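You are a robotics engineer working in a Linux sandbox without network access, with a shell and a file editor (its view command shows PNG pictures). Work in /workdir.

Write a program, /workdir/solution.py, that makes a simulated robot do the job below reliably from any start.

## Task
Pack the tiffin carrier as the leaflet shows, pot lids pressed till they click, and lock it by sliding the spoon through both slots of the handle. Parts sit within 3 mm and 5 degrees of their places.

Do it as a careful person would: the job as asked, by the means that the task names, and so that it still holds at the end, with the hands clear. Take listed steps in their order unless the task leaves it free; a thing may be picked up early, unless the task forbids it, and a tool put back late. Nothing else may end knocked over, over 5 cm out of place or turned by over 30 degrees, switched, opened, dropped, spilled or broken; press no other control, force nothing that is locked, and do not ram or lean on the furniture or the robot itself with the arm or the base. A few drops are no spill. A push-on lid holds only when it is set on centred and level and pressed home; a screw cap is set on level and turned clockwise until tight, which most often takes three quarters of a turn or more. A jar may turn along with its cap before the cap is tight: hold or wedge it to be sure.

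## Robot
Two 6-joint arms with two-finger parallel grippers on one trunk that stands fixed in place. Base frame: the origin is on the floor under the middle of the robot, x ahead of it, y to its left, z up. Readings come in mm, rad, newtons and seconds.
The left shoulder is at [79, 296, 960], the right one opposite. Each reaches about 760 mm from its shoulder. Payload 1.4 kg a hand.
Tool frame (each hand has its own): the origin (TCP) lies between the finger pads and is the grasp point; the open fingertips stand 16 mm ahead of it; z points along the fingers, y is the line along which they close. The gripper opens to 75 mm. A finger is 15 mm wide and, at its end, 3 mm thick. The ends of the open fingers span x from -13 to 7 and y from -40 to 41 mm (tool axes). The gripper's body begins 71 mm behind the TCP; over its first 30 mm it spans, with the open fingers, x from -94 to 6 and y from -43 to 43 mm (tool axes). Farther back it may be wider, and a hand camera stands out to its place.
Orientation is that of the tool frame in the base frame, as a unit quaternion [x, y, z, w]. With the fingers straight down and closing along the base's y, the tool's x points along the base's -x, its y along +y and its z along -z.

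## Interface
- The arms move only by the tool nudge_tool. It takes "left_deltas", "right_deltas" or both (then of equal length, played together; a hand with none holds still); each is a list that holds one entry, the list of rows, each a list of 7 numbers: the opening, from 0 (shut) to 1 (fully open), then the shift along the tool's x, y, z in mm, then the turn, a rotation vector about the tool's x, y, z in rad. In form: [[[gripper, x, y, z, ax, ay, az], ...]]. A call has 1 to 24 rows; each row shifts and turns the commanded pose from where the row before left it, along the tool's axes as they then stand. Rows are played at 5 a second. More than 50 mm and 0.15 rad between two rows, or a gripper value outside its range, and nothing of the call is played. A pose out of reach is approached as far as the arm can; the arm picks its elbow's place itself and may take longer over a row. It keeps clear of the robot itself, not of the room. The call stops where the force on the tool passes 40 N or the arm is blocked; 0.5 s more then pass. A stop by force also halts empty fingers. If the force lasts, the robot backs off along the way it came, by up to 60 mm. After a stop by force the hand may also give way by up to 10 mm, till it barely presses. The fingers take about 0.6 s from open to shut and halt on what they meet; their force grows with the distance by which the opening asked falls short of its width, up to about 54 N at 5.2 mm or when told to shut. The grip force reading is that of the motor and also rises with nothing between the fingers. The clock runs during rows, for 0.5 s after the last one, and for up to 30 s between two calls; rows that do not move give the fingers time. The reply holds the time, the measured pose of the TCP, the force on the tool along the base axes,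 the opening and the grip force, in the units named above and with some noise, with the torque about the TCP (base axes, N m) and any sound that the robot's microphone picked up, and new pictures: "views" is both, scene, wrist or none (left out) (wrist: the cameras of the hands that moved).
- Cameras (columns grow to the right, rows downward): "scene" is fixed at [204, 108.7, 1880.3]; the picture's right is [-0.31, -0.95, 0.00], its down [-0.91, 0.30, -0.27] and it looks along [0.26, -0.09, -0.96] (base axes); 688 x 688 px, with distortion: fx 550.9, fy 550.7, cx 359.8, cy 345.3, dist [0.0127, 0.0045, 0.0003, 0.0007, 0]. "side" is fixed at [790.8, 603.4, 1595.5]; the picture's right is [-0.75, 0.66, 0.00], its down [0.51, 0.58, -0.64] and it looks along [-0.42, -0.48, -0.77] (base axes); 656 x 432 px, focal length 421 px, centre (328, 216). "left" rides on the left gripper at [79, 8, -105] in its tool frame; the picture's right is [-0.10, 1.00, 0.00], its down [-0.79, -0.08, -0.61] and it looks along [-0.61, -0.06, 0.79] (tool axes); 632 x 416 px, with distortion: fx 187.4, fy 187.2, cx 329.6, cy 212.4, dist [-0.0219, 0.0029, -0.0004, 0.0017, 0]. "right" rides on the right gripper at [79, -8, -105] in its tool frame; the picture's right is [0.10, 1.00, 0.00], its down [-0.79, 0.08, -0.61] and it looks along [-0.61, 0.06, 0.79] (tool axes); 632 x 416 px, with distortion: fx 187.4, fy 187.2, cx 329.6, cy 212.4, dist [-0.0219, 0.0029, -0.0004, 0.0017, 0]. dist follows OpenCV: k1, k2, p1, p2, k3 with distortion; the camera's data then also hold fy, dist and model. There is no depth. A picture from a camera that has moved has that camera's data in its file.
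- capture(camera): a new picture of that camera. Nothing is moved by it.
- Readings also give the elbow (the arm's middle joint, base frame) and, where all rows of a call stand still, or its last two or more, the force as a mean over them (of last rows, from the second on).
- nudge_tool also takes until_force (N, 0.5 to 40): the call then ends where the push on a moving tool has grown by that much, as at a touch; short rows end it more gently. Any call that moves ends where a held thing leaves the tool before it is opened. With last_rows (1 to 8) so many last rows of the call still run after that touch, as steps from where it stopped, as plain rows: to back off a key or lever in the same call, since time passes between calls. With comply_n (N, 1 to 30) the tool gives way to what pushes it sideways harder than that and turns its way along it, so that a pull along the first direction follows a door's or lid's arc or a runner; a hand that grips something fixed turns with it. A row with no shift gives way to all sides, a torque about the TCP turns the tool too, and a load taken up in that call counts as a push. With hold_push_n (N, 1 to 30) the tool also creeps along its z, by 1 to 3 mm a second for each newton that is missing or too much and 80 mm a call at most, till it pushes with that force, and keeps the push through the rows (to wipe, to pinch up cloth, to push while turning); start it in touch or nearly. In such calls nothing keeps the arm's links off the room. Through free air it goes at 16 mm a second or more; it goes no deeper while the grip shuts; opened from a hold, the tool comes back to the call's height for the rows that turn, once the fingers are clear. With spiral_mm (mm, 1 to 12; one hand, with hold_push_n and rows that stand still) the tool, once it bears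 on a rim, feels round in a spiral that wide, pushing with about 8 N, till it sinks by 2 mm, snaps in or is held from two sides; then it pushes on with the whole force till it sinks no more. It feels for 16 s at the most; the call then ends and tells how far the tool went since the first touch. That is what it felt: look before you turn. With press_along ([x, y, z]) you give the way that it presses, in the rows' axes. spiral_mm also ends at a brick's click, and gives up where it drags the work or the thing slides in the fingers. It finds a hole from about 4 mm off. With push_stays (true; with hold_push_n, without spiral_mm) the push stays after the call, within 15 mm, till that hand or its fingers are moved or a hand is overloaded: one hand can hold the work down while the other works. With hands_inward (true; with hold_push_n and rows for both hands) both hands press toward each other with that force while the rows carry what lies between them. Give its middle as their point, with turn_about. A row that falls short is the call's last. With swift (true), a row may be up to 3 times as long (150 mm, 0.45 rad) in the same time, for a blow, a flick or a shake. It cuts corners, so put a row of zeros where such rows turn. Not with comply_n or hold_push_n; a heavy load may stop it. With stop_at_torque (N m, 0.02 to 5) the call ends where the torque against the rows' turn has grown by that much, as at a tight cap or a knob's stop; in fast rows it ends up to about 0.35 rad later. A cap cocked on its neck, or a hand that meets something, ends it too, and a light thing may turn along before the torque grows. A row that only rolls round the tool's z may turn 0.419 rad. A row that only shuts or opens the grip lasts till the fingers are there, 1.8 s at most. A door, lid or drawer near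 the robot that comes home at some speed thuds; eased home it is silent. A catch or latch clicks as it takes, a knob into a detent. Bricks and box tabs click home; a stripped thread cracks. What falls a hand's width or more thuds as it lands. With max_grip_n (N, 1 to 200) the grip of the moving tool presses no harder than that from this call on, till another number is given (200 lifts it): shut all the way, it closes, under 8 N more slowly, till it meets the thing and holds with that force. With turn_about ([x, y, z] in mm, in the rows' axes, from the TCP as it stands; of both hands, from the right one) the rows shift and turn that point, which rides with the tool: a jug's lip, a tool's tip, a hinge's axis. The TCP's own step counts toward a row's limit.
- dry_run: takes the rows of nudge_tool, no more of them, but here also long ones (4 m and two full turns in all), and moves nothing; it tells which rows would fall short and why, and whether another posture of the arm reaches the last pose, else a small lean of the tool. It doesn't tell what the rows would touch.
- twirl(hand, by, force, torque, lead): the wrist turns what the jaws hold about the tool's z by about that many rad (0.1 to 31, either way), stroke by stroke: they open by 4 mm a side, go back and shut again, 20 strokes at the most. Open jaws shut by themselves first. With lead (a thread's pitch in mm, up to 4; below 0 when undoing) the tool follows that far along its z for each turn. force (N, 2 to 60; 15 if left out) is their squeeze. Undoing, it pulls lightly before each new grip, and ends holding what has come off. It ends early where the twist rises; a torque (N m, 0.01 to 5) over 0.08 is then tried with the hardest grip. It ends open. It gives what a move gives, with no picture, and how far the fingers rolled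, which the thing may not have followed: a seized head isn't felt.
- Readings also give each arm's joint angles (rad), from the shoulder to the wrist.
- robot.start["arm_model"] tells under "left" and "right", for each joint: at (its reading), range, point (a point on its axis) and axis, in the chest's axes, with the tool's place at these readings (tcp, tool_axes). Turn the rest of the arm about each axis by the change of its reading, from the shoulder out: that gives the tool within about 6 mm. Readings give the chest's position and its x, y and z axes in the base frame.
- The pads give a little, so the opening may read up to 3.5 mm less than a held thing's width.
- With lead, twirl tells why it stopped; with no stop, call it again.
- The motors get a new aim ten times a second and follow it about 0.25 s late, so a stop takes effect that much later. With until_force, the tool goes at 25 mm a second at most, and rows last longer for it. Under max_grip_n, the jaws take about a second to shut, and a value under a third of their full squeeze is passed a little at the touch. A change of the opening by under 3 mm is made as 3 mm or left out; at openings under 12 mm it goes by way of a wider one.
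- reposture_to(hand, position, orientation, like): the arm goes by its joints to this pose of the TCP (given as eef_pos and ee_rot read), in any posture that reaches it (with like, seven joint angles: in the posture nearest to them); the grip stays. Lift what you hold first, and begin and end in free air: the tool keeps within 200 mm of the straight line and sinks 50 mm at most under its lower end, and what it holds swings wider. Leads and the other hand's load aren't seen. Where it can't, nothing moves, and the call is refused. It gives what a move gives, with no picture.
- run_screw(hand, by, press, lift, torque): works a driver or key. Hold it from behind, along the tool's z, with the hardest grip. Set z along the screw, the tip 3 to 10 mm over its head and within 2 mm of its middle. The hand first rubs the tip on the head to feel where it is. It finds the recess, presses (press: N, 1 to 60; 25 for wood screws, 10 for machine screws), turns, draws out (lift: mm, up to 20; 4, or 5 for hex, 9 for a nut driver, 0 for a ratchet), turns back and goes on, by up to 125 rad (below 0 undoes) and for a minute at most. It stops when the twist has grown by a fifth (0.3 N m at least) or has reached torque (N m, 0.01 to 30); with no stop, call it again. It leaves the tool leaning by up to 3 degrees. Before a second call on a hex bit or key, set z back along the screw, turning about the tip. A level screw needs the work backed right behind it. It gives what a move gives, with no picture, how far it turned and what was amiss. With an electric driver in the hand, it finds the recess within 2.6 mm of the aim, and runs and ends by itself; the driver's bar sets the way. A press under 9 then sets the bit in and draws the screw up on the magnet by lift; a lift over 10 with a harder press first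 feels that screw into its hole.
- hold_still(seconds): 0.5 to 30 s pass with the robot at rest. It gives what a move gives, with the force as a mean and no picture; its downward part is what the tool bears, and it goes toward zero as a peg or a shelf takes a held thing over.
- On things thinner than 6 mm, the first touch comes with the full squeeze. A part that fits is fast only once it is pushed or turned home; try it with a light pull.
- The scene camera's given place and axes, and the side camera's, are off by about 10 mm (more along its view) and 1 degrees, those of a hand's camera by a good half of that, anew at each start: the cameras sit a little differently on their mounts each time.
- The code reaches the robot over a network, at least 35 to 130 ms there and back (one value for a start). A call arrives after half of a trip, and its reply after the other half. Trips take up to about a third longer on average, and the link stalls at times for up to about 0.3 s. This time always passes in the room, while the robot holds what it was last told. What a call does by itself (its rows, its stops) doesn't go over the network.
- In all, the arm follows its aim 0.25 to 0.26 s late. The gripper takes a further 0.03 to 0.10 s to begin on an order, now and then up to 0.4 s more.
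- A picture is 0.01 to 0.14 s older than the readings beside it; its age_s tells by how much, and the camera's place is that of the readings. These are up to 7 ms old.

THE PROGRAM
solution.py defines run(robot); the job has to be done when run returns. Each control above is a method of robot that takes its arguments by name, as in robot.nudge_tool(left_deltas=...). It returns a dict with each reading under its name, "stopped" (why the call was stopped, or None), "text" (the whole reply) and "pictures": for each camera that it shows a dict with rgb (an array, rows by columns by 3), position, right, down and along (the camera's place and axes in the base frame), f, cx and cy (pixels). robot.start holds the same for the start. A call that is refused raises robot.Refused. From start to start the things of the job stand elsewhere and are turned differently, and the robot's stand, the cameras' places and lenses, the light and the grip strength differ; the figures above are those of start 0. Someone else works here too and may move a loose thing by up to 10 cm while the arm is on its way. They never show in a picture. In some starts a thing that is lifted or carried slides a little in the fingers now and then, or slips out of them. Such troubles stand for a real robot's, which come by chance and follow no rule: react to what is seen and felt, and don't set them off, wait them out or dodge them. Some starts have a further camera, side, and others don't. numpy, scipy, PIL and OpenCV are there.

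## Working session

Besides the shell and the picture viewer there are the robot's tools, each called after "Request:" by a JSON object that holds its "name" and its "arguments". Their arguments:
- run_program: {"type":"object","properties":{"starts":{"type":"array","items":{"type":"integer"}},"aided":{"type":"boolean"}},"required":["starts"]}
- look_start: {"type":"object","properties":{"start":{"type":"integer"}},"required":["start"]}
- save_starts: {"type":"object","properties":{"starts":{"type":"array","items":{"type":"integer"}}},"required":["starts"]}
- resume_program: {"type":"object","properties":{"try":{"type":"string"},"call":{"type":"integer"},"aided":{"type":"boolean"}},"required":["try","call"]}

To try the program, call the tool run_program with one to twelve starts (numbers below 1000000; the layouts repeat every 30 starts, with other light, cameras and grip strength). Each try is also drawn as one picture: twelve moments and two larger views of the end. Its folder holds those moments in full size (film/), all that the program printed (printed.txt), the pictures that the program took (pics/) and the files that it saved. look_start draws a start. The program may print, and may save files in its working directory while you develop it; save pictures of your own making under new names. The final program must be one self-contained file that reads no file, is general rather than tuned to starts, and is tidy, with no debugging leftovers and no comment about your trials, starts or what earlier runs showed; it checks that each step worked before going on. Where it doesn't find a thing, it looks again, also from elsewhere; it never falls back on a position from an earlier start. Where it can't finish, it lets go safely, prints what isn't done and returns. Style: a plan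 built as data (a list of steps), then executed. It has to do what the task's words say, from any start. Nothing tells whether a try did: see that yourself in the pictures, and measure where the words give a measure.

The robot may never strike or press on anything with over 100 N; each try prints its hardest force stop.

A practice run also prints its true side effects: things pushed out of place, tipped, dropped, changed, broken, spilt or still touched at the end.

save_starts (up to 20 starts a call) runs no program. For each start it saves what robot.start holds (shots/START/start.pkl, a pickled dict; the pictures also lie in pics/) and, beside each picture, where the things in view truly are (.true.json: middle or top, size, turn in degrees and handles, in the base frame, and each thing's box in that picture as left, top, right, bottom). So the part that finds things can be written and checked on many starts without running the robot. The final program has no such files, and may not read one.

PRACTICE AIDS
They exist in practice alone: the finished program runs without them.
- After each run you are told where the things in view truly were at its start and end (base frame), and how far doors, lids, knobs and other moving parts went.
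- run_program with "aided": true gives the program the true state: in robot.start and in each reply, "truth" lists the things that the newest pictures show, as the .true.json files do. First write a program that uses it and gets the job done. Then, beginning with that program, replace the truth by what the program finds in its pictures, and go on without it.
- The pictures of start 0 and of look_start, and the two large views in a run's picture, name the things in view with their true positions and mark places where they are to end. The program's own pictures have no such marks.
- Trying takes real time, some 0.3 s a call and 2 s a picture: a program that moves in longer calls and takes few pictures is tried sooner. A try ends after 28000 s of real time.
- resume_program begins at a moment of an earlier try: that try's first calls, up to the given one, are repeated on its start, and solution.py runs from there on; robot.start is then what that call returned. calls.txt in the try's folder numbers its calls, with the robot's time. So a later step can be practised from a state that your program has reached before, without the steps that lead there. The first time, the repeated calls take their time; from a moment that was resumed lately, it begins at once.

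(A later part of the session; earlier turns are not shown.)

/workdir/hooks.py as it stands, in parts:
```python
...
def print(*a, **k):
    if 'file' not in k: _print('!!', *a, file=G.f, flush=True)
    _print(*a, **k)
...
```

```bash
cd /workdir && cat > judge.py <<'E'
# start | red x y yaw | green x y yaw | pots | divider x y yaw | laddoos | rolls (x y yaw) | lid | handle x y yaw | spoon x y yaw
import sys,numpy as np
def R(a): a=np.radians(a); return np.array([[np.cos(a),-np.sin(a)],[np.sin(a),np.cos(a)]])
def wrap(a,m): return (a+m/2)%m-m/2
for l in sys.stdin:
    if not l.strip(): continue
    s,red,gr,pots,div,lad,rolls,lid,han,sp=[np.array(x.split(),float) for x in l.split('|')]
    def off(base,p,goals): q=(p[:2]-base[:2])@R(base[2]+90); return min(np.linalg.norm(q-g) for g in np.array(goals,float))
    seats=[R(a)@[34,0] for a in (0,120,240)]; ye=np.r_[(lid[:2]+gr[:2])/2,gr[2]]; fr=np.r_[(red[:2]+gr[:2])/2,(red[2]+gr[2])/2]
    f=lambda xs:' '.join('%.1f'%x for x in xs)
    print(int(s[0]),'green %.1f/%d'%(off(red,gr,[(0,0)]),wrap(gr[2]-red[2],180)),'pots',f(off(red,p,seats) for p in pots.reshape(-1,2)),'div %.1f/%d'%(off(gr,div,[(0,0)]),wrap(div[2]-gr[2],90)),
      'lad',f(off(gr,p,[(35,0),(-35,0),(0,35),(0,-35)]) for p in lad.reshape(-1,2)),'rolls',' '.join('%.1f/%d'%(off(ye,p,[(34,0),(0,0),(-34,0)]),wrap(p[2]-gr[2],180)) for p in rolls.reshape(-1,3)),
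      'lid %.1f'%off(gr,lid,[(0,0)]),'handle %.1f/%d'%(off(fr,han,[(0,0)]),wrap(han[2]-fr[2],180)),'spoon %.1f/%d'%(off(fr,sp,[(0,-16.3)]),wrap(sp[2]-fr[2],180)))
E
python3 judge.py <<'E'
180|500 76 -105|499 77 -106|477 53 492 108 532 68|500 78 -16|509 111 533 67 489 44 467 87|467 86 -105 499 79 -105 534 69 -105|501 77|499 78 74|495 62 -106
181|553 -65 -112|552 -66 -114|549 -32 526 -86 584 -77|553 -65 -24|567 -33 584 -79 536 -94 522 -51|586 -78 67 553 -65 67 522 -53 67|552 -65|553 -66 -113|546 -81 -114
183|543 26 -104|543 26 -103|520 2 576 18 534 58|543 26 -13|551 59 578 18 536 -7 509 34|509 33 76 544 26 76 576 19 76|543 26|543 25 -103|539 11 -104
187|506 19 -106|506 18 -106|483 -5 498 51 538 10|505 17 -15|498 -16 539 8 515 50 473 28|475 26 76 509 18 75 540 10 75|508 19|506 18 -105|502 1 -106
189|548 -20 -106|548 -21 -107|524 -43 581 -30 541 12|548 -21 -18|558 12 582 -31 539 -54 515 -12|517 -13 74 550 -21 74 582 -31 73|550 -21|549 -22 -107|545 -37 -106
190|552 27 -105|551 28 -105|584 18 544 59|552 27 -15|560 61 586 18 542 -5 518 37|519 36 75 551 27 74 585 18 75|550 27|550 27 -106|546 12 -106
193|548 -83 -107|549 -83 -107|581 -92 524 -106 541 -50|550 -84 -17|558 -50 582 -93 536 -115 514 -72|516 -73 73 548 -83 73 581 -92 72|547 -82|544 -82 -107|542 -101 -107
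E
for s in 180 181 183 187 189 190 193; do echo $s $(grep -E "TRUE (.*laddoo|roll)" runs/040_start$s/log.txt | sed -E 's/.* yaw (\S+) tilt ([0-9]+).*/t\2/') ; done; grep -h "WAY \(orange\|roll\)" runs/040_start18[139]/log.txt | sed -E 's/from .* put//; s/grip.*//' | tr '\n' ';'
```

```text
180 green 1.4/-1 pots 1.5 1.2 1.2 div 1.4/0 lad 0.5 0.5 0.7 1.7 rolls 0.5/1 2.2/1 1.9/1 lid 2.0 handle 1.6/0 spoon 1.2/0
181 green 1.4/-2 pots 1.0 0.2 0.9 div 1.4/0 lad 1.3 1.2 4.3 2.1 rolls 3.2/1 1.1/1 1.7/1 lid 1.0 handle 0.7/0 spoon 0.5/-1
183 green 0.0/1 pots 0.8 0.2 0.8 div 0.0/0 lad 1.1 0.9 1.4 0.2 rolls 1.1/-1 1.0/-1 0.7/-1 lid 0.0 handle 1.0/0 spoon 0.9/0
187 green 1.0/0 pots 1.5 1.0 0.8 div 1.4/1 lad 1.7 0.7 1.8 0.7 rolls 2.0/2 2.1/1 0.9/1 lid 2.2 handle 0.5/1 spoon 1.9/0
189 green 1.0/-1 pots 0.8 0.7 1.6 div 0.0/-1 lad 0.5 0.6 1.3 1.3 rolls 2.0/1 1.0/1 0.5/0 lid 2.0 handle 1.8/0 spoon 1.8/0
190 green 1.4/0 pots 0.9 1.2 div 1.4/0 lad 0.8 1.5 0.8 0.8 rolls 1.4/0 0.7/-1 1.8/0 lid 1.4 handle 1.6/-1 spoon 1.3/-1
193 green 1.0/0 pots 1.1 0.9 0.7 div 1.4/0 lad 1.3 0.5 3.1 1.7 rolls 0.7/0 0.5/0 0.7/-1 lid 2.2 handle 4.6/0 spoon 3.0/0
180 t1 t1 t1 t1 t1 t1 t1
181 t1 t1 t1 t1 t1 t1 t1
183 t1 t1 t1 t1 t1 t1 t1
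187 t1 t1 t1 t1 t1 t1 t1
189 t1 t1 t1 t1 t1 t1 t1
190 t1 t1 t1 t1 t1 t1 t1
193 t1 t1 t1 t1 t1 t1 t1
 WAY orange laddoo right cost 10.6 drop 20  h54 p39 r-5 ; WAY orange laddoo right cost 17.1 drop 23  h-46 p50 r-1 ; WAY roll right cost 14.6 drop 21  h66 p44 r0 ; WAY roll right cost 6.0 drop 8  h65 p39 r0 ; WAY roll right cost 8.2 drop 16  h65 p29 r0 ; WAY orange laddoo right cost 12.3 drop 17  h70 p44 r-5 ; WAY orange laddoo right cost 20.8 drop 20  h-30 p50 r-1 ; WAY orange laddoo right cost 2.7 drop 0  h40 p35 r0 ; WAY orange laddoo left cost 11.4 drop 20  h-80 p41 r5 ; WAY roll right cost 28.1 drop 8  h77 p43 r-15 ; WAY roll right cost 22.2 drop 8  h75 p44 r-5 ; WAY roll right cost 13.3 drop 21  h75 p44 r0 ; WAY orange laddoo right cost 11.4 drop 17  h63 p39 r-5 ; WAY orange laddoo right cost 23.5 drop 20  h-14 p40 r-11 ; WAY orange laddoo right cost 3.0 drop 0  h40 p35 r0 ; WAY orange laddoo left cost 15.1 drop 23  h-74 p46 r5 ; WAY roll right cost 25.5 drop 8  h75 p39 r-15 ; WAY roll right cost 11.1 drop 8  h75 p44 r0 ; WAY roll right cost 11.3 drop 21  h75 p39 r0 ;
```

```bash
cd /workdir && ls && ls runs | tail -12 && wc -l src/*.py
```

```text
a1.py
a2.py
build.sh
c1.txt
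c2.txt
cal.json
cal.pkl
cal.py
cal2.py
cal3.py
calshapes.py
cams.pkl
cmp.py
core.py
core_new.py
crop.py
cs.py
dev.py
e.py
e1.py
e2.py
e3.py
e4.py
e40.py
e41.py
e5.py
e6.py
e7.py
ed.py
explib.py
extra.py
extra035.py
extra036.py
extra037.py
extra038.py
fit0.py
fp.py
fs.py
fs2.py
fs3.py
g1.pkl
g1.py
geo.py
gr.py
hd.py
hooks.py
judge.py
kin.py
lad.py
lad2.py
lad3.py
lad_looks.pkl
lad_prof.pkl
lagstat.py
lg.py
m1.py
m2.py
m3.py
mk.py
mont.py
off.py
ov.py
ov2.py
params.json
pics
reg.pkl
rel.py
rt.py
runs
rw.py
ry.py
sc.py
sc2.py
sc3.py
sc4.py
shots
sl.py
solution.py
sp.py
spn.py
src
src_old1
src_old10
src_old11
src_old2
src_old3
src_old4
src_old5
src_old6
src_old7
src_old8
src_old9
start0
sv.py
sv2.py
t.py
t1.py
t10.py
t11.py
t12.py
t13.py
t14.py
t15.py
t2.py
t3.py
t4.py
t5.py
t6.py
t7.py
t8.py
t9.py
thr.py
tilt.py
tl.py
tp.py
tr.py
ts.py
tsv.py
tt.py
tw.py
v
why.py
wt.py
x_dry.py
x_k.py
039_start142
039_start35
039_start37
039_start92
039_start95
040_start180
040_start181
040_start183
040_start187
040_start189
040_start190
040_start193
   284 src/s1_geometry.py
   229 src/s2_parts.py
   130 src/s3_pictures.py
    88 src/s4_arms.py
   269 src/s5_belief.py
    75 src/s6_search.py
   306 src/s7_world.py
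   122 src/s8_planning.py
   551 src/s9_job.py
  2054 total
```

```bash
cd /workdir && cat src/s9.py
```

```text
cat: src/s9.py: No such file or directory
```

```bash
cd /workdir && cat src/s9_job.py | head -300
```

```text
# ---------------------------------------------------------------- how each part is handled

@dataclass
class Handling:
    """The tool's poses on a part to choose from, and the part's width between the pads.

    The fingers close in through the openings of `shut`, to the last one as far as `force` lets them, and the part may
    then lie `unsure` mm off. They are `spare` wider than the part as they come and `release` wider as they leave.
    Where they don't fit in beside it, they let it go from one of the `drops`, each a height and its cost, and in one
    of the `tilts`, from which it rights itself. `slants` are angles of the pads at letting go, with their costs, and
    `costs` are the grips' own. It sits right if it leans by less than `lean` degrees.
    """
    grips: np.ndarray
    width: float
    shut: tuple = (0,)
    force: float = 200.0
    unsure: float = 0.6
    spare: float = 12.0
    release: float = 4.0
    drops: tuple = ((0, 0),)
    tilts: tuple = (shift(),)
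    slants: tuple = ((0, 0),)
    costs: tuple = (0,)
    lift: float = 55.0
    lean: float = 5.0


def grips(places, holds, rolls=(0,)):
    return np.array([place @ turn(X, roll) @ hold for place, hold, roll in product(places, holds, rolls)])


def both_ways(places):
    return [place @ way for place in places for way in HALF_TURNS]


ACROSS = turn(Z, 90)
TIN_RIMS = both_ways([way @ shift(0, 64, TIN_HEIGHT) for way in headings(10) if abs(way[1, 1]) < 0.9])
TIN = Handling(grips(TIN_RIMS, [pinch(20, pitch) for pitch in range(10, 61, 10)]), 3, spare=20, release=12, lean=2.6)
LADDOO = Handling(grips([shift(z=17.3)], [nip(2 + pitch / 18, 14.6, pitch) for pitch in range(-10, 56, 5)], range(-10, 11, 5)),
                  37, shut=(34,), force=3, unsure=1.6, release=3,
                  drops=((14, 0), (17, 0.5), (20, 2), (23, 5), (27, 13)), slants=((2, 0), (6, 4), (9, 13)))
ROLL_SPOTS, ROLL_HOLDS = np.arange(-18, 19, 6), [nip(2.5, 13, pitch) for pitch in range(0, 51, 5)]
ROLL_TILTS = tuple(shift(0.013 * angle * abs(angle), 0, 10.3) @ turn(Y, angle) @ shift(z=-10.3) for angle in range(-20, 21, 5))
BOWL = [shift(0, -88.2, 2.5) @ ACROSS]
SPOON_GRIPS = [grips(BOWL, [nip(x, z, pitch) for pitch in range(10, 51, 5)], (-10, 0, 10)) for x, z in ((-2, 6), (2, 12.5))]
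HANDLING = {
    "frame": Handling(grips(both_ways([shift(0, 69, STRAP_TOP - 11)]), [nip(-2, 3, pitch) for pitch in range(10, 61, 10)]),
                      2.8, spare=22, release=16, lift=12),
    "red tin": TIN, "green tin": TIN, "yellow tin": TIN, "orange laddoo": LADDOO, "white laddoo": LADDOO,
    "pot": Handling(grips([shift(z=35)], [pinch(10, pitch) for pitch in range(0, 56, 5)]),
                    40, shut=(37,), force=15, release=3, drops=((0, 0), (4, 2))),
    "pot lid": Handling(grips([shift(z=11)], [pinch(7, pitch) for pitch in range(0, 56, 5)]), 45.5, release=3),
    "divider": Handling(grips(both_ways([turn(Z, 45) @ shift(x, 0, 36) for x in range(24, 36, 2)]),
                              [pinch(16, pitch) for pitch in (20, 30, 40, 45, 50)]), 2.6, spare=20, release=10),
    "roll": Handling(grips([shift(0, y, 10.3) @ ACROSS for y in ROLL_SPOTS], ROLL_HOLDS), 21, shut=(25.6, 19.55), force=1.5,
                     spare=11, drops=((0, 0), (4, 0.5), (6, 1), (8, 1.5), (12, 2), (16, 3), (21, 5), (26, 9)),
                     tilts=ROLL_TILTS, slants=((2, 0), (4, 12), (20, 18)), costs=np.repeat(ROLL_SPOTS ** 2 / 160, len(ROLL_HOLDS))),
    "carrier lid": Handling(grips([shift(z=24)], [pinch(8, pitch) for pitch in range(10, 51, 5)]),
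                            28.4, force=40, spare=16, release=10, lean=2.6),
    "handle": Handling(grips([shift(z=70.3) @ ACROSS], [nip(-2, 6, pitch) for pitch in range(0, 51, 10)], range(-75, 76, 15)),
                       17, release=10),
    "spoon": Handling(np.concatenate(SPOON_GRIPS), 34, release=10,
                      slants=((0, 0), (10, 21)), costs=np.repeat((0, 5), len(SPOON_GRIPS[0]))),
}


# ---------------------------------------------------------------- the plan

@dataclass(eq=False)
class Step:
    """An action of the job on a part. Its place is given in the frame of its base, or in the world if it has none.

    The part comes by way of the `entry` offsets from that place, with a look at each. One that `clicks` is pressed home.
    """
    action: str
    name: str
    base: str = None
    place: np.ndarray = None
    entry: tuple = ()
    clicks: bool = False


def from_above(*heights):
    return tuple((0, 0, height) for height in heights + (0,))


def between_the_straps(height, *lower):
    return ((-80, 0, height),) + from_above(height, *lower)


PLAN = [
    Step("draw_near", "frame", entry=from_above(12)),
    Step("pack", "red tin", "frame", shift(z=FRAME_FLOOR), between_the_straps(172, 150, 12)),
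    Step("clear_away", "handle", entry=from_above(55, 12)),
    *[Step("pack", "pot", "red tin", pose(seat[:3, 3]), from_above(65, 22, 8)) for seat in SEATS[::-1]],
    *[Step("pack", "pot lid", "red tin", pose(seat[:3, 3] + 28 * Z), from_above(38, 22, 11), clicks=True) for seat in SEATS[::-1]],
    Step("lay_flat", "carrier lid", entry=from_above(55, 12)),
    Step("pack", "green tin", "frame", shift(z=FRAME_FLOOR + TIN_PITCH), between_the_straps(122, 100, 12)),
    Step("pack", "divider", "green tin", shift(z=TIN_FLOOR), from_above(65, 40, 12)),
    *[Step("pack", "orange laddoo", "green tin", shift(0, y, TIN_FLOOR), from_above(65, 35)) for y in (35, -35)],
    *[Step("pack", "white laddoo", "green tin", shift(x, 0, TIN_FLOOR), from_above(65, 35)) for x in (35, -35)],
    Step("pack", "yellow tin", "frame", shift(z=FRAME_FLOOR + 2 * TIN_PITCH), between_the_straps(72, 50, 12)),
    *[Step("pack", "roll", "yellow tin", shift(x, 0, TIN_FLOOR), from_above(65, 28)) for x in (34, 0, -34)],
    Step("pack", "carrier lid", "yellow tin", shift(z=TIN_PITCH), between_the_straps(14)),
    Step("pack", "handle", "frame", shift(z=169.5), from_above(60, 45, 28)),
    Step("pack", "spoon", "frame", shift(0, -16.3, 181.6), tuple((0, -y, 0) for y in (200, 184, 174, 160, 100, 50, 36, 20, 0))),
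]


# ---------------------------------------------------------------- the job

@dataclass
class Way:
    """Which arm takes which part from where with what grip. The turns are those that leave the part as it is."""
    cost: float
    arm: Arm
    part: Body
    origin: np.ndarray
    grip: np.ndarray
    put_turn: np.ndarray
    drop: float


class Job:
    """Carries out the steps of the plan."""

    ATTEMPTS = 5
    HOVER = 55.0
    GIVE = 8.0
    LEFT_BEHIND = 7.0
    LOW_DROP = 8.0
    EASY = 10.0
    HARD = 20.0
    WORTH_A_MOVE = 6.0

    def __init__(self, robot):
        self.world = World(robot)
        self.frame = self.world["frame"]
        self.lost, self.packed, self.homes, self.first_places = list(self.world.bodies), [], {}, {}
        self.way, self.trail, self.faults = None, [], []
        self.random = np.random.default_rng(0)

    # -------- choosing

    def goal(self, step):
        """Where a step's part belongs. A base that is alike from both sides is taken as it faces the robot."""
        if step.base is None:
            return step.place
        base = self.world[step.base]
        return min(base.pose @ base.shape.turns, key=lambda frame: abs(yaw_of(frame))) @ step.place

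    def candidates(self, step):
        """The parts that a step may use; one that lies amiss in the carrier comes first."""
        parts = [body for body in self.world.bodies if body.name == step.name and body not in self.packed]
        return [part for part in parts if part.parent is not None] or parts

    def choose(self, step, whim=0.0, reserve=0.0):
        """The easiest way to do a step that keeps a reserve to the arm's limits.

        With some whim, a way that is nearly as easy may be taken.
        """
        world, handling, parts, ways = self.world, HANDLING[step.name], self.candidates(step), []
        turns, goal = parts[0].shape.turns, self.goal(step)
        offsets = np.array(step.entry, float) @ goal[:3, :3].T
        offsets = np.concatenate([between(pose(b), pose(a), 35, 1)[:, :3, 3] for a, b in zip(offsets, offsets[1:])])
        for arm in world.arms:
            picks = []
            for part in parts:
                tools = part.pose @ turns[:, None] @ handling.grips
                paths = [tools, drawn_back(tools, 25), drawn_back(tools, self.HOVER), moved(tools, handling.lift * Z)]
                picks.append(strain(arm, np.stack(paths, 2), handling.width + handling.spare, world.solids(), 4))
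            if not np.isfinite(picks).any():
                continue
            for drop, drop_cost in handling.drops if step.base else [(0, 0)]:
                put_turns = np.array([way @ tilt for way in turns for tilt in handling.tilts if drop <= self.LOW_DROP or tilt_of(tilt) < 1])
                tools = goal @ put_turns[:, None] @ handling.grips
                low = moved(tools, (drop - 4 * step.clicks) * Z)
                paths = [low, drawn_back(low, 30)] + [moved(tools, np.maximum(offset, (-np.inf, -np.inf, drop))) for offset in offsets]
                puts = strain(arm, np.stack(paths, 2), handling.width + handling.release, world.solids(parts[0]), 2, reserve)
                puts += np.interp(np.degrees(np.arcsin(np.abs(tools[..., 2, 1]))), *zip(*handling.slants)) + drop_cost
                puts += handling.costs + whim * self.random.random(puts.shape[1])
                for part, pick in zip(parts, picks):
                    k = np.argmin(pick.min(0) + puts.min(0))
                    ways.append(Way(pick[:, k].min() + puts[:, k].min(), arm, part, part.pose @ turns[pick[:, k].argmin()],
                                    handling.grips[k], put_turns[puts[:, k].argmin()], drop))
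        way = min(ways, key=lambda way: way.cost, default=None)
        if way is None or not np.isfinite(way.cost):
            raise Setback(f"the {step.name} is out of reach")
        return way

    def rehearse(self, step, place, limit=np.inf):
        """By how much the later steps would be harder than easy if a step left its part at a place. Gives up at a limit."""
        world, packed = self.world, list(self.packed)
        before = [(body, body.parent, body.local) for body in world.bodies]
        spare_place, world[step.name].local, total = self.spare_place(), place, 0.0
        for later in PLAN[PLAN.index(step) + 1:]:
            if later.action == "clear_away":
                world[later.name].local = spare_place
            elif later.action == "pack" and total < limit:
                try:
                    way = self.choose(later, reserve=2)
                    part, cost = way.part, way.cost
                except Setback:
                    part, cost = self.candidates(later)[0], 100.0
                total += max(0.0, cost - self.EASY)
                part.parent = world[later.base]
                part.local = inverse(part.parent.pose) @ self.goal(later)
                self.packed.append(part)
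        for body, parent, local in before:
            body.parent, body.local = parent, local
        self.packed = packed
        return total

    def layover(self, way, step):
        """A step that passes a part which is hard to drop in to the other hand, by a spot that a pot has left free."""
        if way.cost < self.HARD or not way.drop or way.part.parent is not None:
            return None
        part, before, best, least = way.part, way.part.local, None, way.cost - self.WORTH_A_MOVE
        for place in [pose(self.homes[body][:3, 3]) for body in self.packed if body.name.startswith("pot")]:
            layover = Step("pack", step.name, None, place, from_above(55, 12))
            if self.is_vacant(place, part):
                with suppress(Setback):
                    cost = max(0.0, self.choose(layover).cost - self.EASY)
                    part.local = place
                    cost += self.choose(step).cost
                    best, least = (layover, cost) if cost < least else (best, least)
                part.local = before
        return best

    def spare_place(self):
        """The place on the table that the first tin leaves free."""
        tin = self.world["red tin"]
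        return pose(self.homes.get(tin, tin.pose)[:3, 3])

    # -------- moving and looking

    def travel(self, arm, goal):
        """Moves by a clear way: briskly where there is room, else in corrected steps after a look at the load."""
        corners, held = [], arm.load and arm.load.local
        for corner, clear in route(arm, goal, self.world.solids(arm.load)):
            if clear > (18 if arm.load else 12):
                corners.append(corner)
                continue
            if corners:
                arm.go(corners)
                corners = []
                self.watch(arm, *[arm.load] * bool(arm.load))
                if arm.load and max(apart(held, arm.load.local)) > 10:
                    raise Setback(f"the {arm.load.name} has slid in the fingers")
            if not arm.creep(corner, 3, leg=40 + 8 * max(clear, 0)):
                raise Setback(f"something is in the way of the {arm.side} hand")
        if corners:
            arm.go(corners)

    def park(self, arm):
        if apart(arm.pose, arm.parking())[0] > 60:
            self.travel(arm, arm.parking())

    def watch(self, arm, *bodies):
        """Looks closely at things, any of which may have shifted a little.

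        Where one fits badly, it tries whether that thing or the hand lies farther off. Other things that have plainly
        left their places are noted as lost. Returns the picture.
        """
        world, belief, picture = self.world, self.world.belief, self.world.take_picture(arm)
        before, outcomes = belief.snapshot(), []

        def suppose(suspects, factor, sway=0):
            belief.restore(before)
            belief.loosen(arm.hand, sway * np.diag(arm.PLAY))
            for body in {*bodies, *suspects}:
                body.may_have_moved(factor if body in suspects else 1)
            world.sight(picture, arm)
            if factor + sway > 3:
                for body in suspects:
                    body.may_have_moved(2)
                world.sight(picture, arm)
            outcomes.append((sum(body.seen * body.support for body in world.bodies) - 4 * factor - 2 * sway, belief.snapshot()))
            belief.restore(max(outcomes, key=lambda outcome: outcome[0])[1])

        def missing():
            return [body for body in world.bodies if body.is_missing() and body not in (*bodies, *self.lost)]

        def gone(least):
            return [body for body in bodies if body.parent is None and world.fit(body) < least
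                    or body is arm.load and body.seen > 120 and body.support < least - 0.06]

        suppose([], 1)
        suspects = [body for body in bodies if world.fit(body) < 0.3] + missing()
        if suspects:
            suppose(suspects, 3)
        suspects = gone(0.24)
        if suspects:
            suppose(suspects, 8)
            suppose(suspects, 1, sway=10)
        suspects = gone(0.24 if outcomes[0][0] < max(outcome[0] for outcome in outcomes) else 0.2)
        if suspects:
            belief.restore(before)
            raise Setback(f"the {suspects[0].name} is not where it was", suspects)
        self.lost += missing()
```

```bash
cd /workdir && cat src/s9_job.py | tail -n +301
```

```text
        picture.pose = arm.camera.pose
        return picture

    def around(self, step):
        """The things that a step's part goes into."""
        return [body for body in self.world.bodies if step.base and self.world[step.base].rides_on(body)]

    # -------- taking and putting

    def take(self, way, step):
        arm, part, handling = way.arm, way.part, HANDLING[step.name]
        leans = tilt_of(way.origin) > 3
        part.settle(part.parent, way.origin, doubt(2, 2, 2, 2) if leans or part.parent else doubt(2, 0.3, 0.3, 2))
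        self.travel(arm, drawn_back(part.pose @ way.grip, self.HOVER))
        arm.open_to(handling.width + handling.spare)
        self.watch(arm, part)
        if self.lost:
            raise Setback(f"the {self.lost[0].name} has been moved")
        self.trail = [drawn_back(part.pose @ way.grip, self.HOVER)]
        if apart(arm.pose, self.trail[0])[0] > 4:
            arm.creep(self.trail[0], 2.5)
            self.watch(arm, part)
        if not arm.creep(part.pose @ way.grip, 1.2, leg=30, give=self.GIVE):
            raise Setback(f"the fingers came down on the {part.name}", [part])
        if not any(arm.grip(handling.shut, handling.force) and arm.holds(handling.width) for _ in range(4)):
            raise Setback(f"the fingers missed the {part.name}", [part])
        if part.parent is None:
            self.homes[part], exits = part.pose, [handling.lift * Z]
        else:
            exits = np.array(step.entry[-2::-1]) @ self.goal(step)[:3, :3].T
        off_centre = (inverse(arm.pose) @ part.pose @ way.grip)[1, 3]
        part.settle(arm.hand, moved(part.pose, -off_centre * arm.pose[:3, 1]), doubt(handling.unsure, handling.unsure, 1, 1))
        arm.load, arm.sounds, arm.passed, self.trail = part, [], [], []
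        for target in [moved(arm.pose, offset) for offset in exits]:
            arm.creep(target, 6, leg=60)
        picture = self.watch(arm, part)
        if handling is TIN and self.world.find_heading(part, [picture], margin=80):
            self.watch(arm, part)

    def holding_at(self, way, step, offset):
        """The tool's pose when it holds the part at an offset from its place.

        A push-on lid is aimed a little short, since the soft wrist yields forward when it bears on the rim.
        """
        if apart(way.part.local, inverse(way.grip))[1] > (5 if step.clicks else 12):
            raise Setback(f"the {step.name} has turned in the fingers")
        offset = np.maximum(offset, (-np.inf, -np.inf, way.drop))
        tool = self.goal(step) @ pose(offset) @ way.put_turn @ inverse(way.part.local)
        return moved(tool, 1.3 * step.clicks * tool[:3, 2] * [-1, -1, 0])

    def advance(self, way, step, start, end):
        """Brings the held part from one offset to the next.

        Where it catches, and stops the hand or pushes its base along, it tries again a little aside.
        """
        arm, is_last = way.arm, not any(end)
        forward = self.goal(step)[:3, :3] @ unit(np.subtract(end, start))
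        across = (X, Y) if start[1] == end[1] else (X, Z)
        self.trail.append(arm.pose)
        for aside in [0 * X] + [size * axis for axis in across[::-1] for size in (1.5, -1.5)]:
            if aside.any():
                arm.creep(self.trail[-1], 3)
                self.watch(arm, way.part, *self.around(step))
                arm.creep(self.holding_at(way, step, start + aside), 1.0)
            if not arm.creep(self.holding_at(way, step, end + aside), 1.5 if is_last and not way.drop else 1.0, give=self.GIVE):
                continue
            if not is_last:
                self.watch(arm, way.part, *self.around(step))
                if arm.miss(self.holding_at(way, step, end))[:3] @ forward < self.LEFT_BEHIND:
                    return
            elif not step.clicks or arm.press_down():
                return
        raise Setback(f"the {step.name} does not go in")

    def release(self, way, base):
        arm, part, handling = way.arm, way.part, HANDLING[way.part.name]
        if base is None or way.drop:
            floor = shift(z=TABLE_HEIGHT) if base is None else base.pose @ shift(z=TIN_FLOOR)
            above = inverse(floor) @ part.pose
            part.settle(base, floor @ shift(*above[:2, 3]) @ turn(Z, yaw_of(above)), doubt(2, 0.3, 0.3, 2))
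        else:
            part.settle(base, part.pose, doubt(1.5, 1.5, 1.5, 1.5))
        arm.load, self.trail = None, []
        arm.open_to(max(handling.width, arm.gap + 1) + handling.release)
        arm.creep(drawn_back(arm.pose, 30), 6)

    def put(self, way, step):
        arm, part = way.arm, way.part
        self.travel(arm, self.holding_at(way, step, step.entry[0]))
        part.may_have_moved(2)
        self.watch(arm, part, *self.around(step))
        if arm.error(self.holding_at(way, step, step.entry[0])) > 2.5:
            arm.creep(self.holding_at(way, step, step.entry[0]), 2)
        for start, end in zip(step.entry, step.entry[1:]):
            self.advance(way, step, start, end)
        self.release(way, step.base and self.world[step.base])
        self.watch(arm, part, *self.around(step))

    def move(self, way, step):
        """Takes a part to its place and leaves it there."""
        self.way = way
        for arm in self.world.arms:
            if arm is not way.arm:
                self.park(arm)
        self.take(way, step)
        self.put(way, step)

    def misfit(self, part, step):
        """How many mm a part is off its place, and by how many degrees it leans and is turned."""
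        misses = [to_vector(inverse(self.goal(step) @ way) @ part.pose) * part.shape.shown for way in part.shape.turns]
        miss = min(misses, key=lambda miss: np.linalg.norm(miss[3:]))
        return np.linalg.norm(miss[:3] * [1, 1, 0.7]), np.degrees(np.hypot(*miss[3:5])), np.degrees(abs(miss[5]))

    # -------- the actions

    def is_vacant(self, place, body):
        """Whether a tin could stand at a place if the body were away."""
        disc = carry(place, np.r_[ring(70, 8, 36), ring(35, 8)])
        return all(solid.distance(disc).min() > 12 for solid in self.world.solids(body))

    def move_if_easier(self, step, places, whim):
        """Moves a part to the best of some places if the later steps are then clearly easier."""
        part = self.world[step.name]
        best, least = None, self.rehearse(step, part.pose) - self.WORTH_A_MOVE
        for place in places:
            if least > (0 if best is None else 3) and self.is_vacant(place, part):
                total = self.rehearse(step, place, least)
                best, least = (place, total) if total < least else (best, least)
        if best is not None:
            step = replace(step, place=best)
            self.move(self.choose(step, whim), step)

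    def draw_near(self, step, whim):
        """Brings the empty frame better within reach, by less than 5 cm from where it was found."""
        home = min(self.first_places[self.frame] @ HALF_TURNS, key=lambda frame: abs(yaw_of(frame)))
        shifts = [np.maximum(41 * turn(Z, angle)[:3, 0], (-35, -41, 0)) for angle in (180, 200, 160, 215, 145, 232, 250, 110)]
        self.move_if_easier(step, [moved(home, offset) @ turn(Z, -16) for offset in shifts], whim)

    def clear_away(self, step, whim):
        """Takes the handle from in front of the frame if it would hinder the hands there."""
        self.move_if_easier(step, [self.spare_place()], whim)

    def lay_flat(self, step, whim):
        """A lid that leans on a tin is laid down beside it, so that it doesn't fall when the tin is lifted."""
        lid = self.world[step.name]
        if tilt_of(lid.pose) > 5:
            downhill, below = unit(lid.pose[:3, 2] * [1, 1, 0]), pose((*lid.pose[:2, 3], TABLE_HEIGHT))
            places = [moved(below, far * turn(Z, angle)[:3, :3] @ downhill) for far in (35, 50) for angle in (0, 30, -30, 60, -60)]
            step = replace(step, place=next((place for place in places if self.is_vacant(place, lid)), self.spare_place()))
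            self.move(self.choose(step, whim), step)

    def pack(self, step, whim):
        """Puts a part in its place and checks it there. A fault is only noted where the fingers can't take it again."""
        way = self.choose(step, whim)
        layover = self.layover(way, step)
        if layover:
            self.move(self.choose(layover, whim), layover)
            way = self.choose(step, whim)
        self.move(way, step)
        distance, lean, twist = self.misfit(way.part, step)
        if (distance > 4 or lean > HANDLING[step.name].lean or twist > 5) and not step.clicks:
            fault = f"the {step.name} seems {distance:.1f} mm and {max(lean, twist):.1f} degrees off its place"
            if not way.drop:
                raise Setback(fault)
            self.faults.append(fault)
        self.packed.append(way.part)

    # -------- after a setback

    def free_hand(self):
        """Takes the working hand back out the way it came, and puts back what it still holds."""
        way, trail, self.way, self.trail = self.way, self.trail, None, []
        if way is None:
            return
        arm, part, handling = way.arm, way.part, HANDLING[way.part.name]
        if arm.load and not arm.holds(handling.width):
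            part.settle(None, shift(), np.zeros(6))
            arm.load = None
            self.lost.append(part)
        if not arm.load and arm.opening < handling.width:
            arm.open_to(handling.width + handling.release)
        for target in trail[::-1]:
            arm.creep(target, 3)
        if arm.load:
            self.way = way
            self.put_back(way)
            self.way = None

    def put_back(self, way):
        """Sets the held part down at its home: level if the arm can, else with the hand as it took it."""
        arm, part, lift = way.arm, way.part, HANDLING[way.part.name].lift * Z
        tools = self.homes[part] @ part.shape.turns @ np.array([inverse(part.local), way.grip])[:, None]
        costs = strain(arm, np.stack([tools, moved(tools, lift)], 2), arm.gap + 8, self.world.solids(part), 4) + [[0], [3]]
        tool = tools.reshape(-1, 4, 4)[costs.argmin()]
        self.travel(arm, moved(tool, lift))
        arm.creep(tool, 2, leg=15, give=self.GIVE)
        self.release(replace(way, drop=0), None)
        self.lost.append(part)

    def find_lost(self):
        """Looks for the lost things. A spoon that has left its stand is sought anew, lower down."""
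        world, spoon = self.world, self.world["spoon"]
        for arm in world.arms:
            self.park(arm)
        world.survey([body for body in world.bodies if body in self.lost and body.parent is None])
        self.first_places = self.first_places or {body: body.pose for body in world.bodies}
        if spoon in self.lost and spoon.shape is SPOON_ON_STAND and apart(spoon.pose, self.first_places[spoon])[0] > 12:
            spoon.own_shape = SPOON_ON_TABLE
            world.survey([spoon])
        self.lost = []

    def do(self, step):
        """Does one step, and begins it anew after a setback."""
        for attempt in range(self.ATTEMPTS):
            try:
                self.free_hand()
                if self.lost:
                    self.find_lost()
                getattr(self, step.action)(step, whim=2.0 * attempt)
                self.way = None
                return True
            except Setback as setback:
                print(f"{step.name}: {setback}")
                self.lost += setback.lost
        return False

    def set_down(self):
        """Lowers what a hand could not put back till it rests on something, and lets go of it."""
        for arm in self.world.arms:
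            if arm.load:
                arm.creep(moved(arm.pose, (TABLE_HEIGHT - arm.load.pose[2, 3]) * Z), 2, leg=15, give=self.GIVE)
                arm.load = None
                arm.open_to(arm.gap + 12)
                arm.creep(drawn_back(arm.pose, 30), 6)

    def finish(self):
        """Lets go of whatever is held and takes the hands away."""
        for action in self.free_hand, self.set_down, *[partial(self.park, arm) for arm in self.world.arms]:
            try:
                action()
            except Setback as setback:
                print(setback)


def run(robot):
    job, steps = Job(robot), list(PLAN)
    while steps and job.do(steps[0]):
        steps.pop(0)
    job.finish()
    left = [step.name for step in steps if step.action == "pack"]
    print("Not done: " + ", ".join(left) if left else "The carrier is packed and locked.", *job.faults, sep="\n")
```

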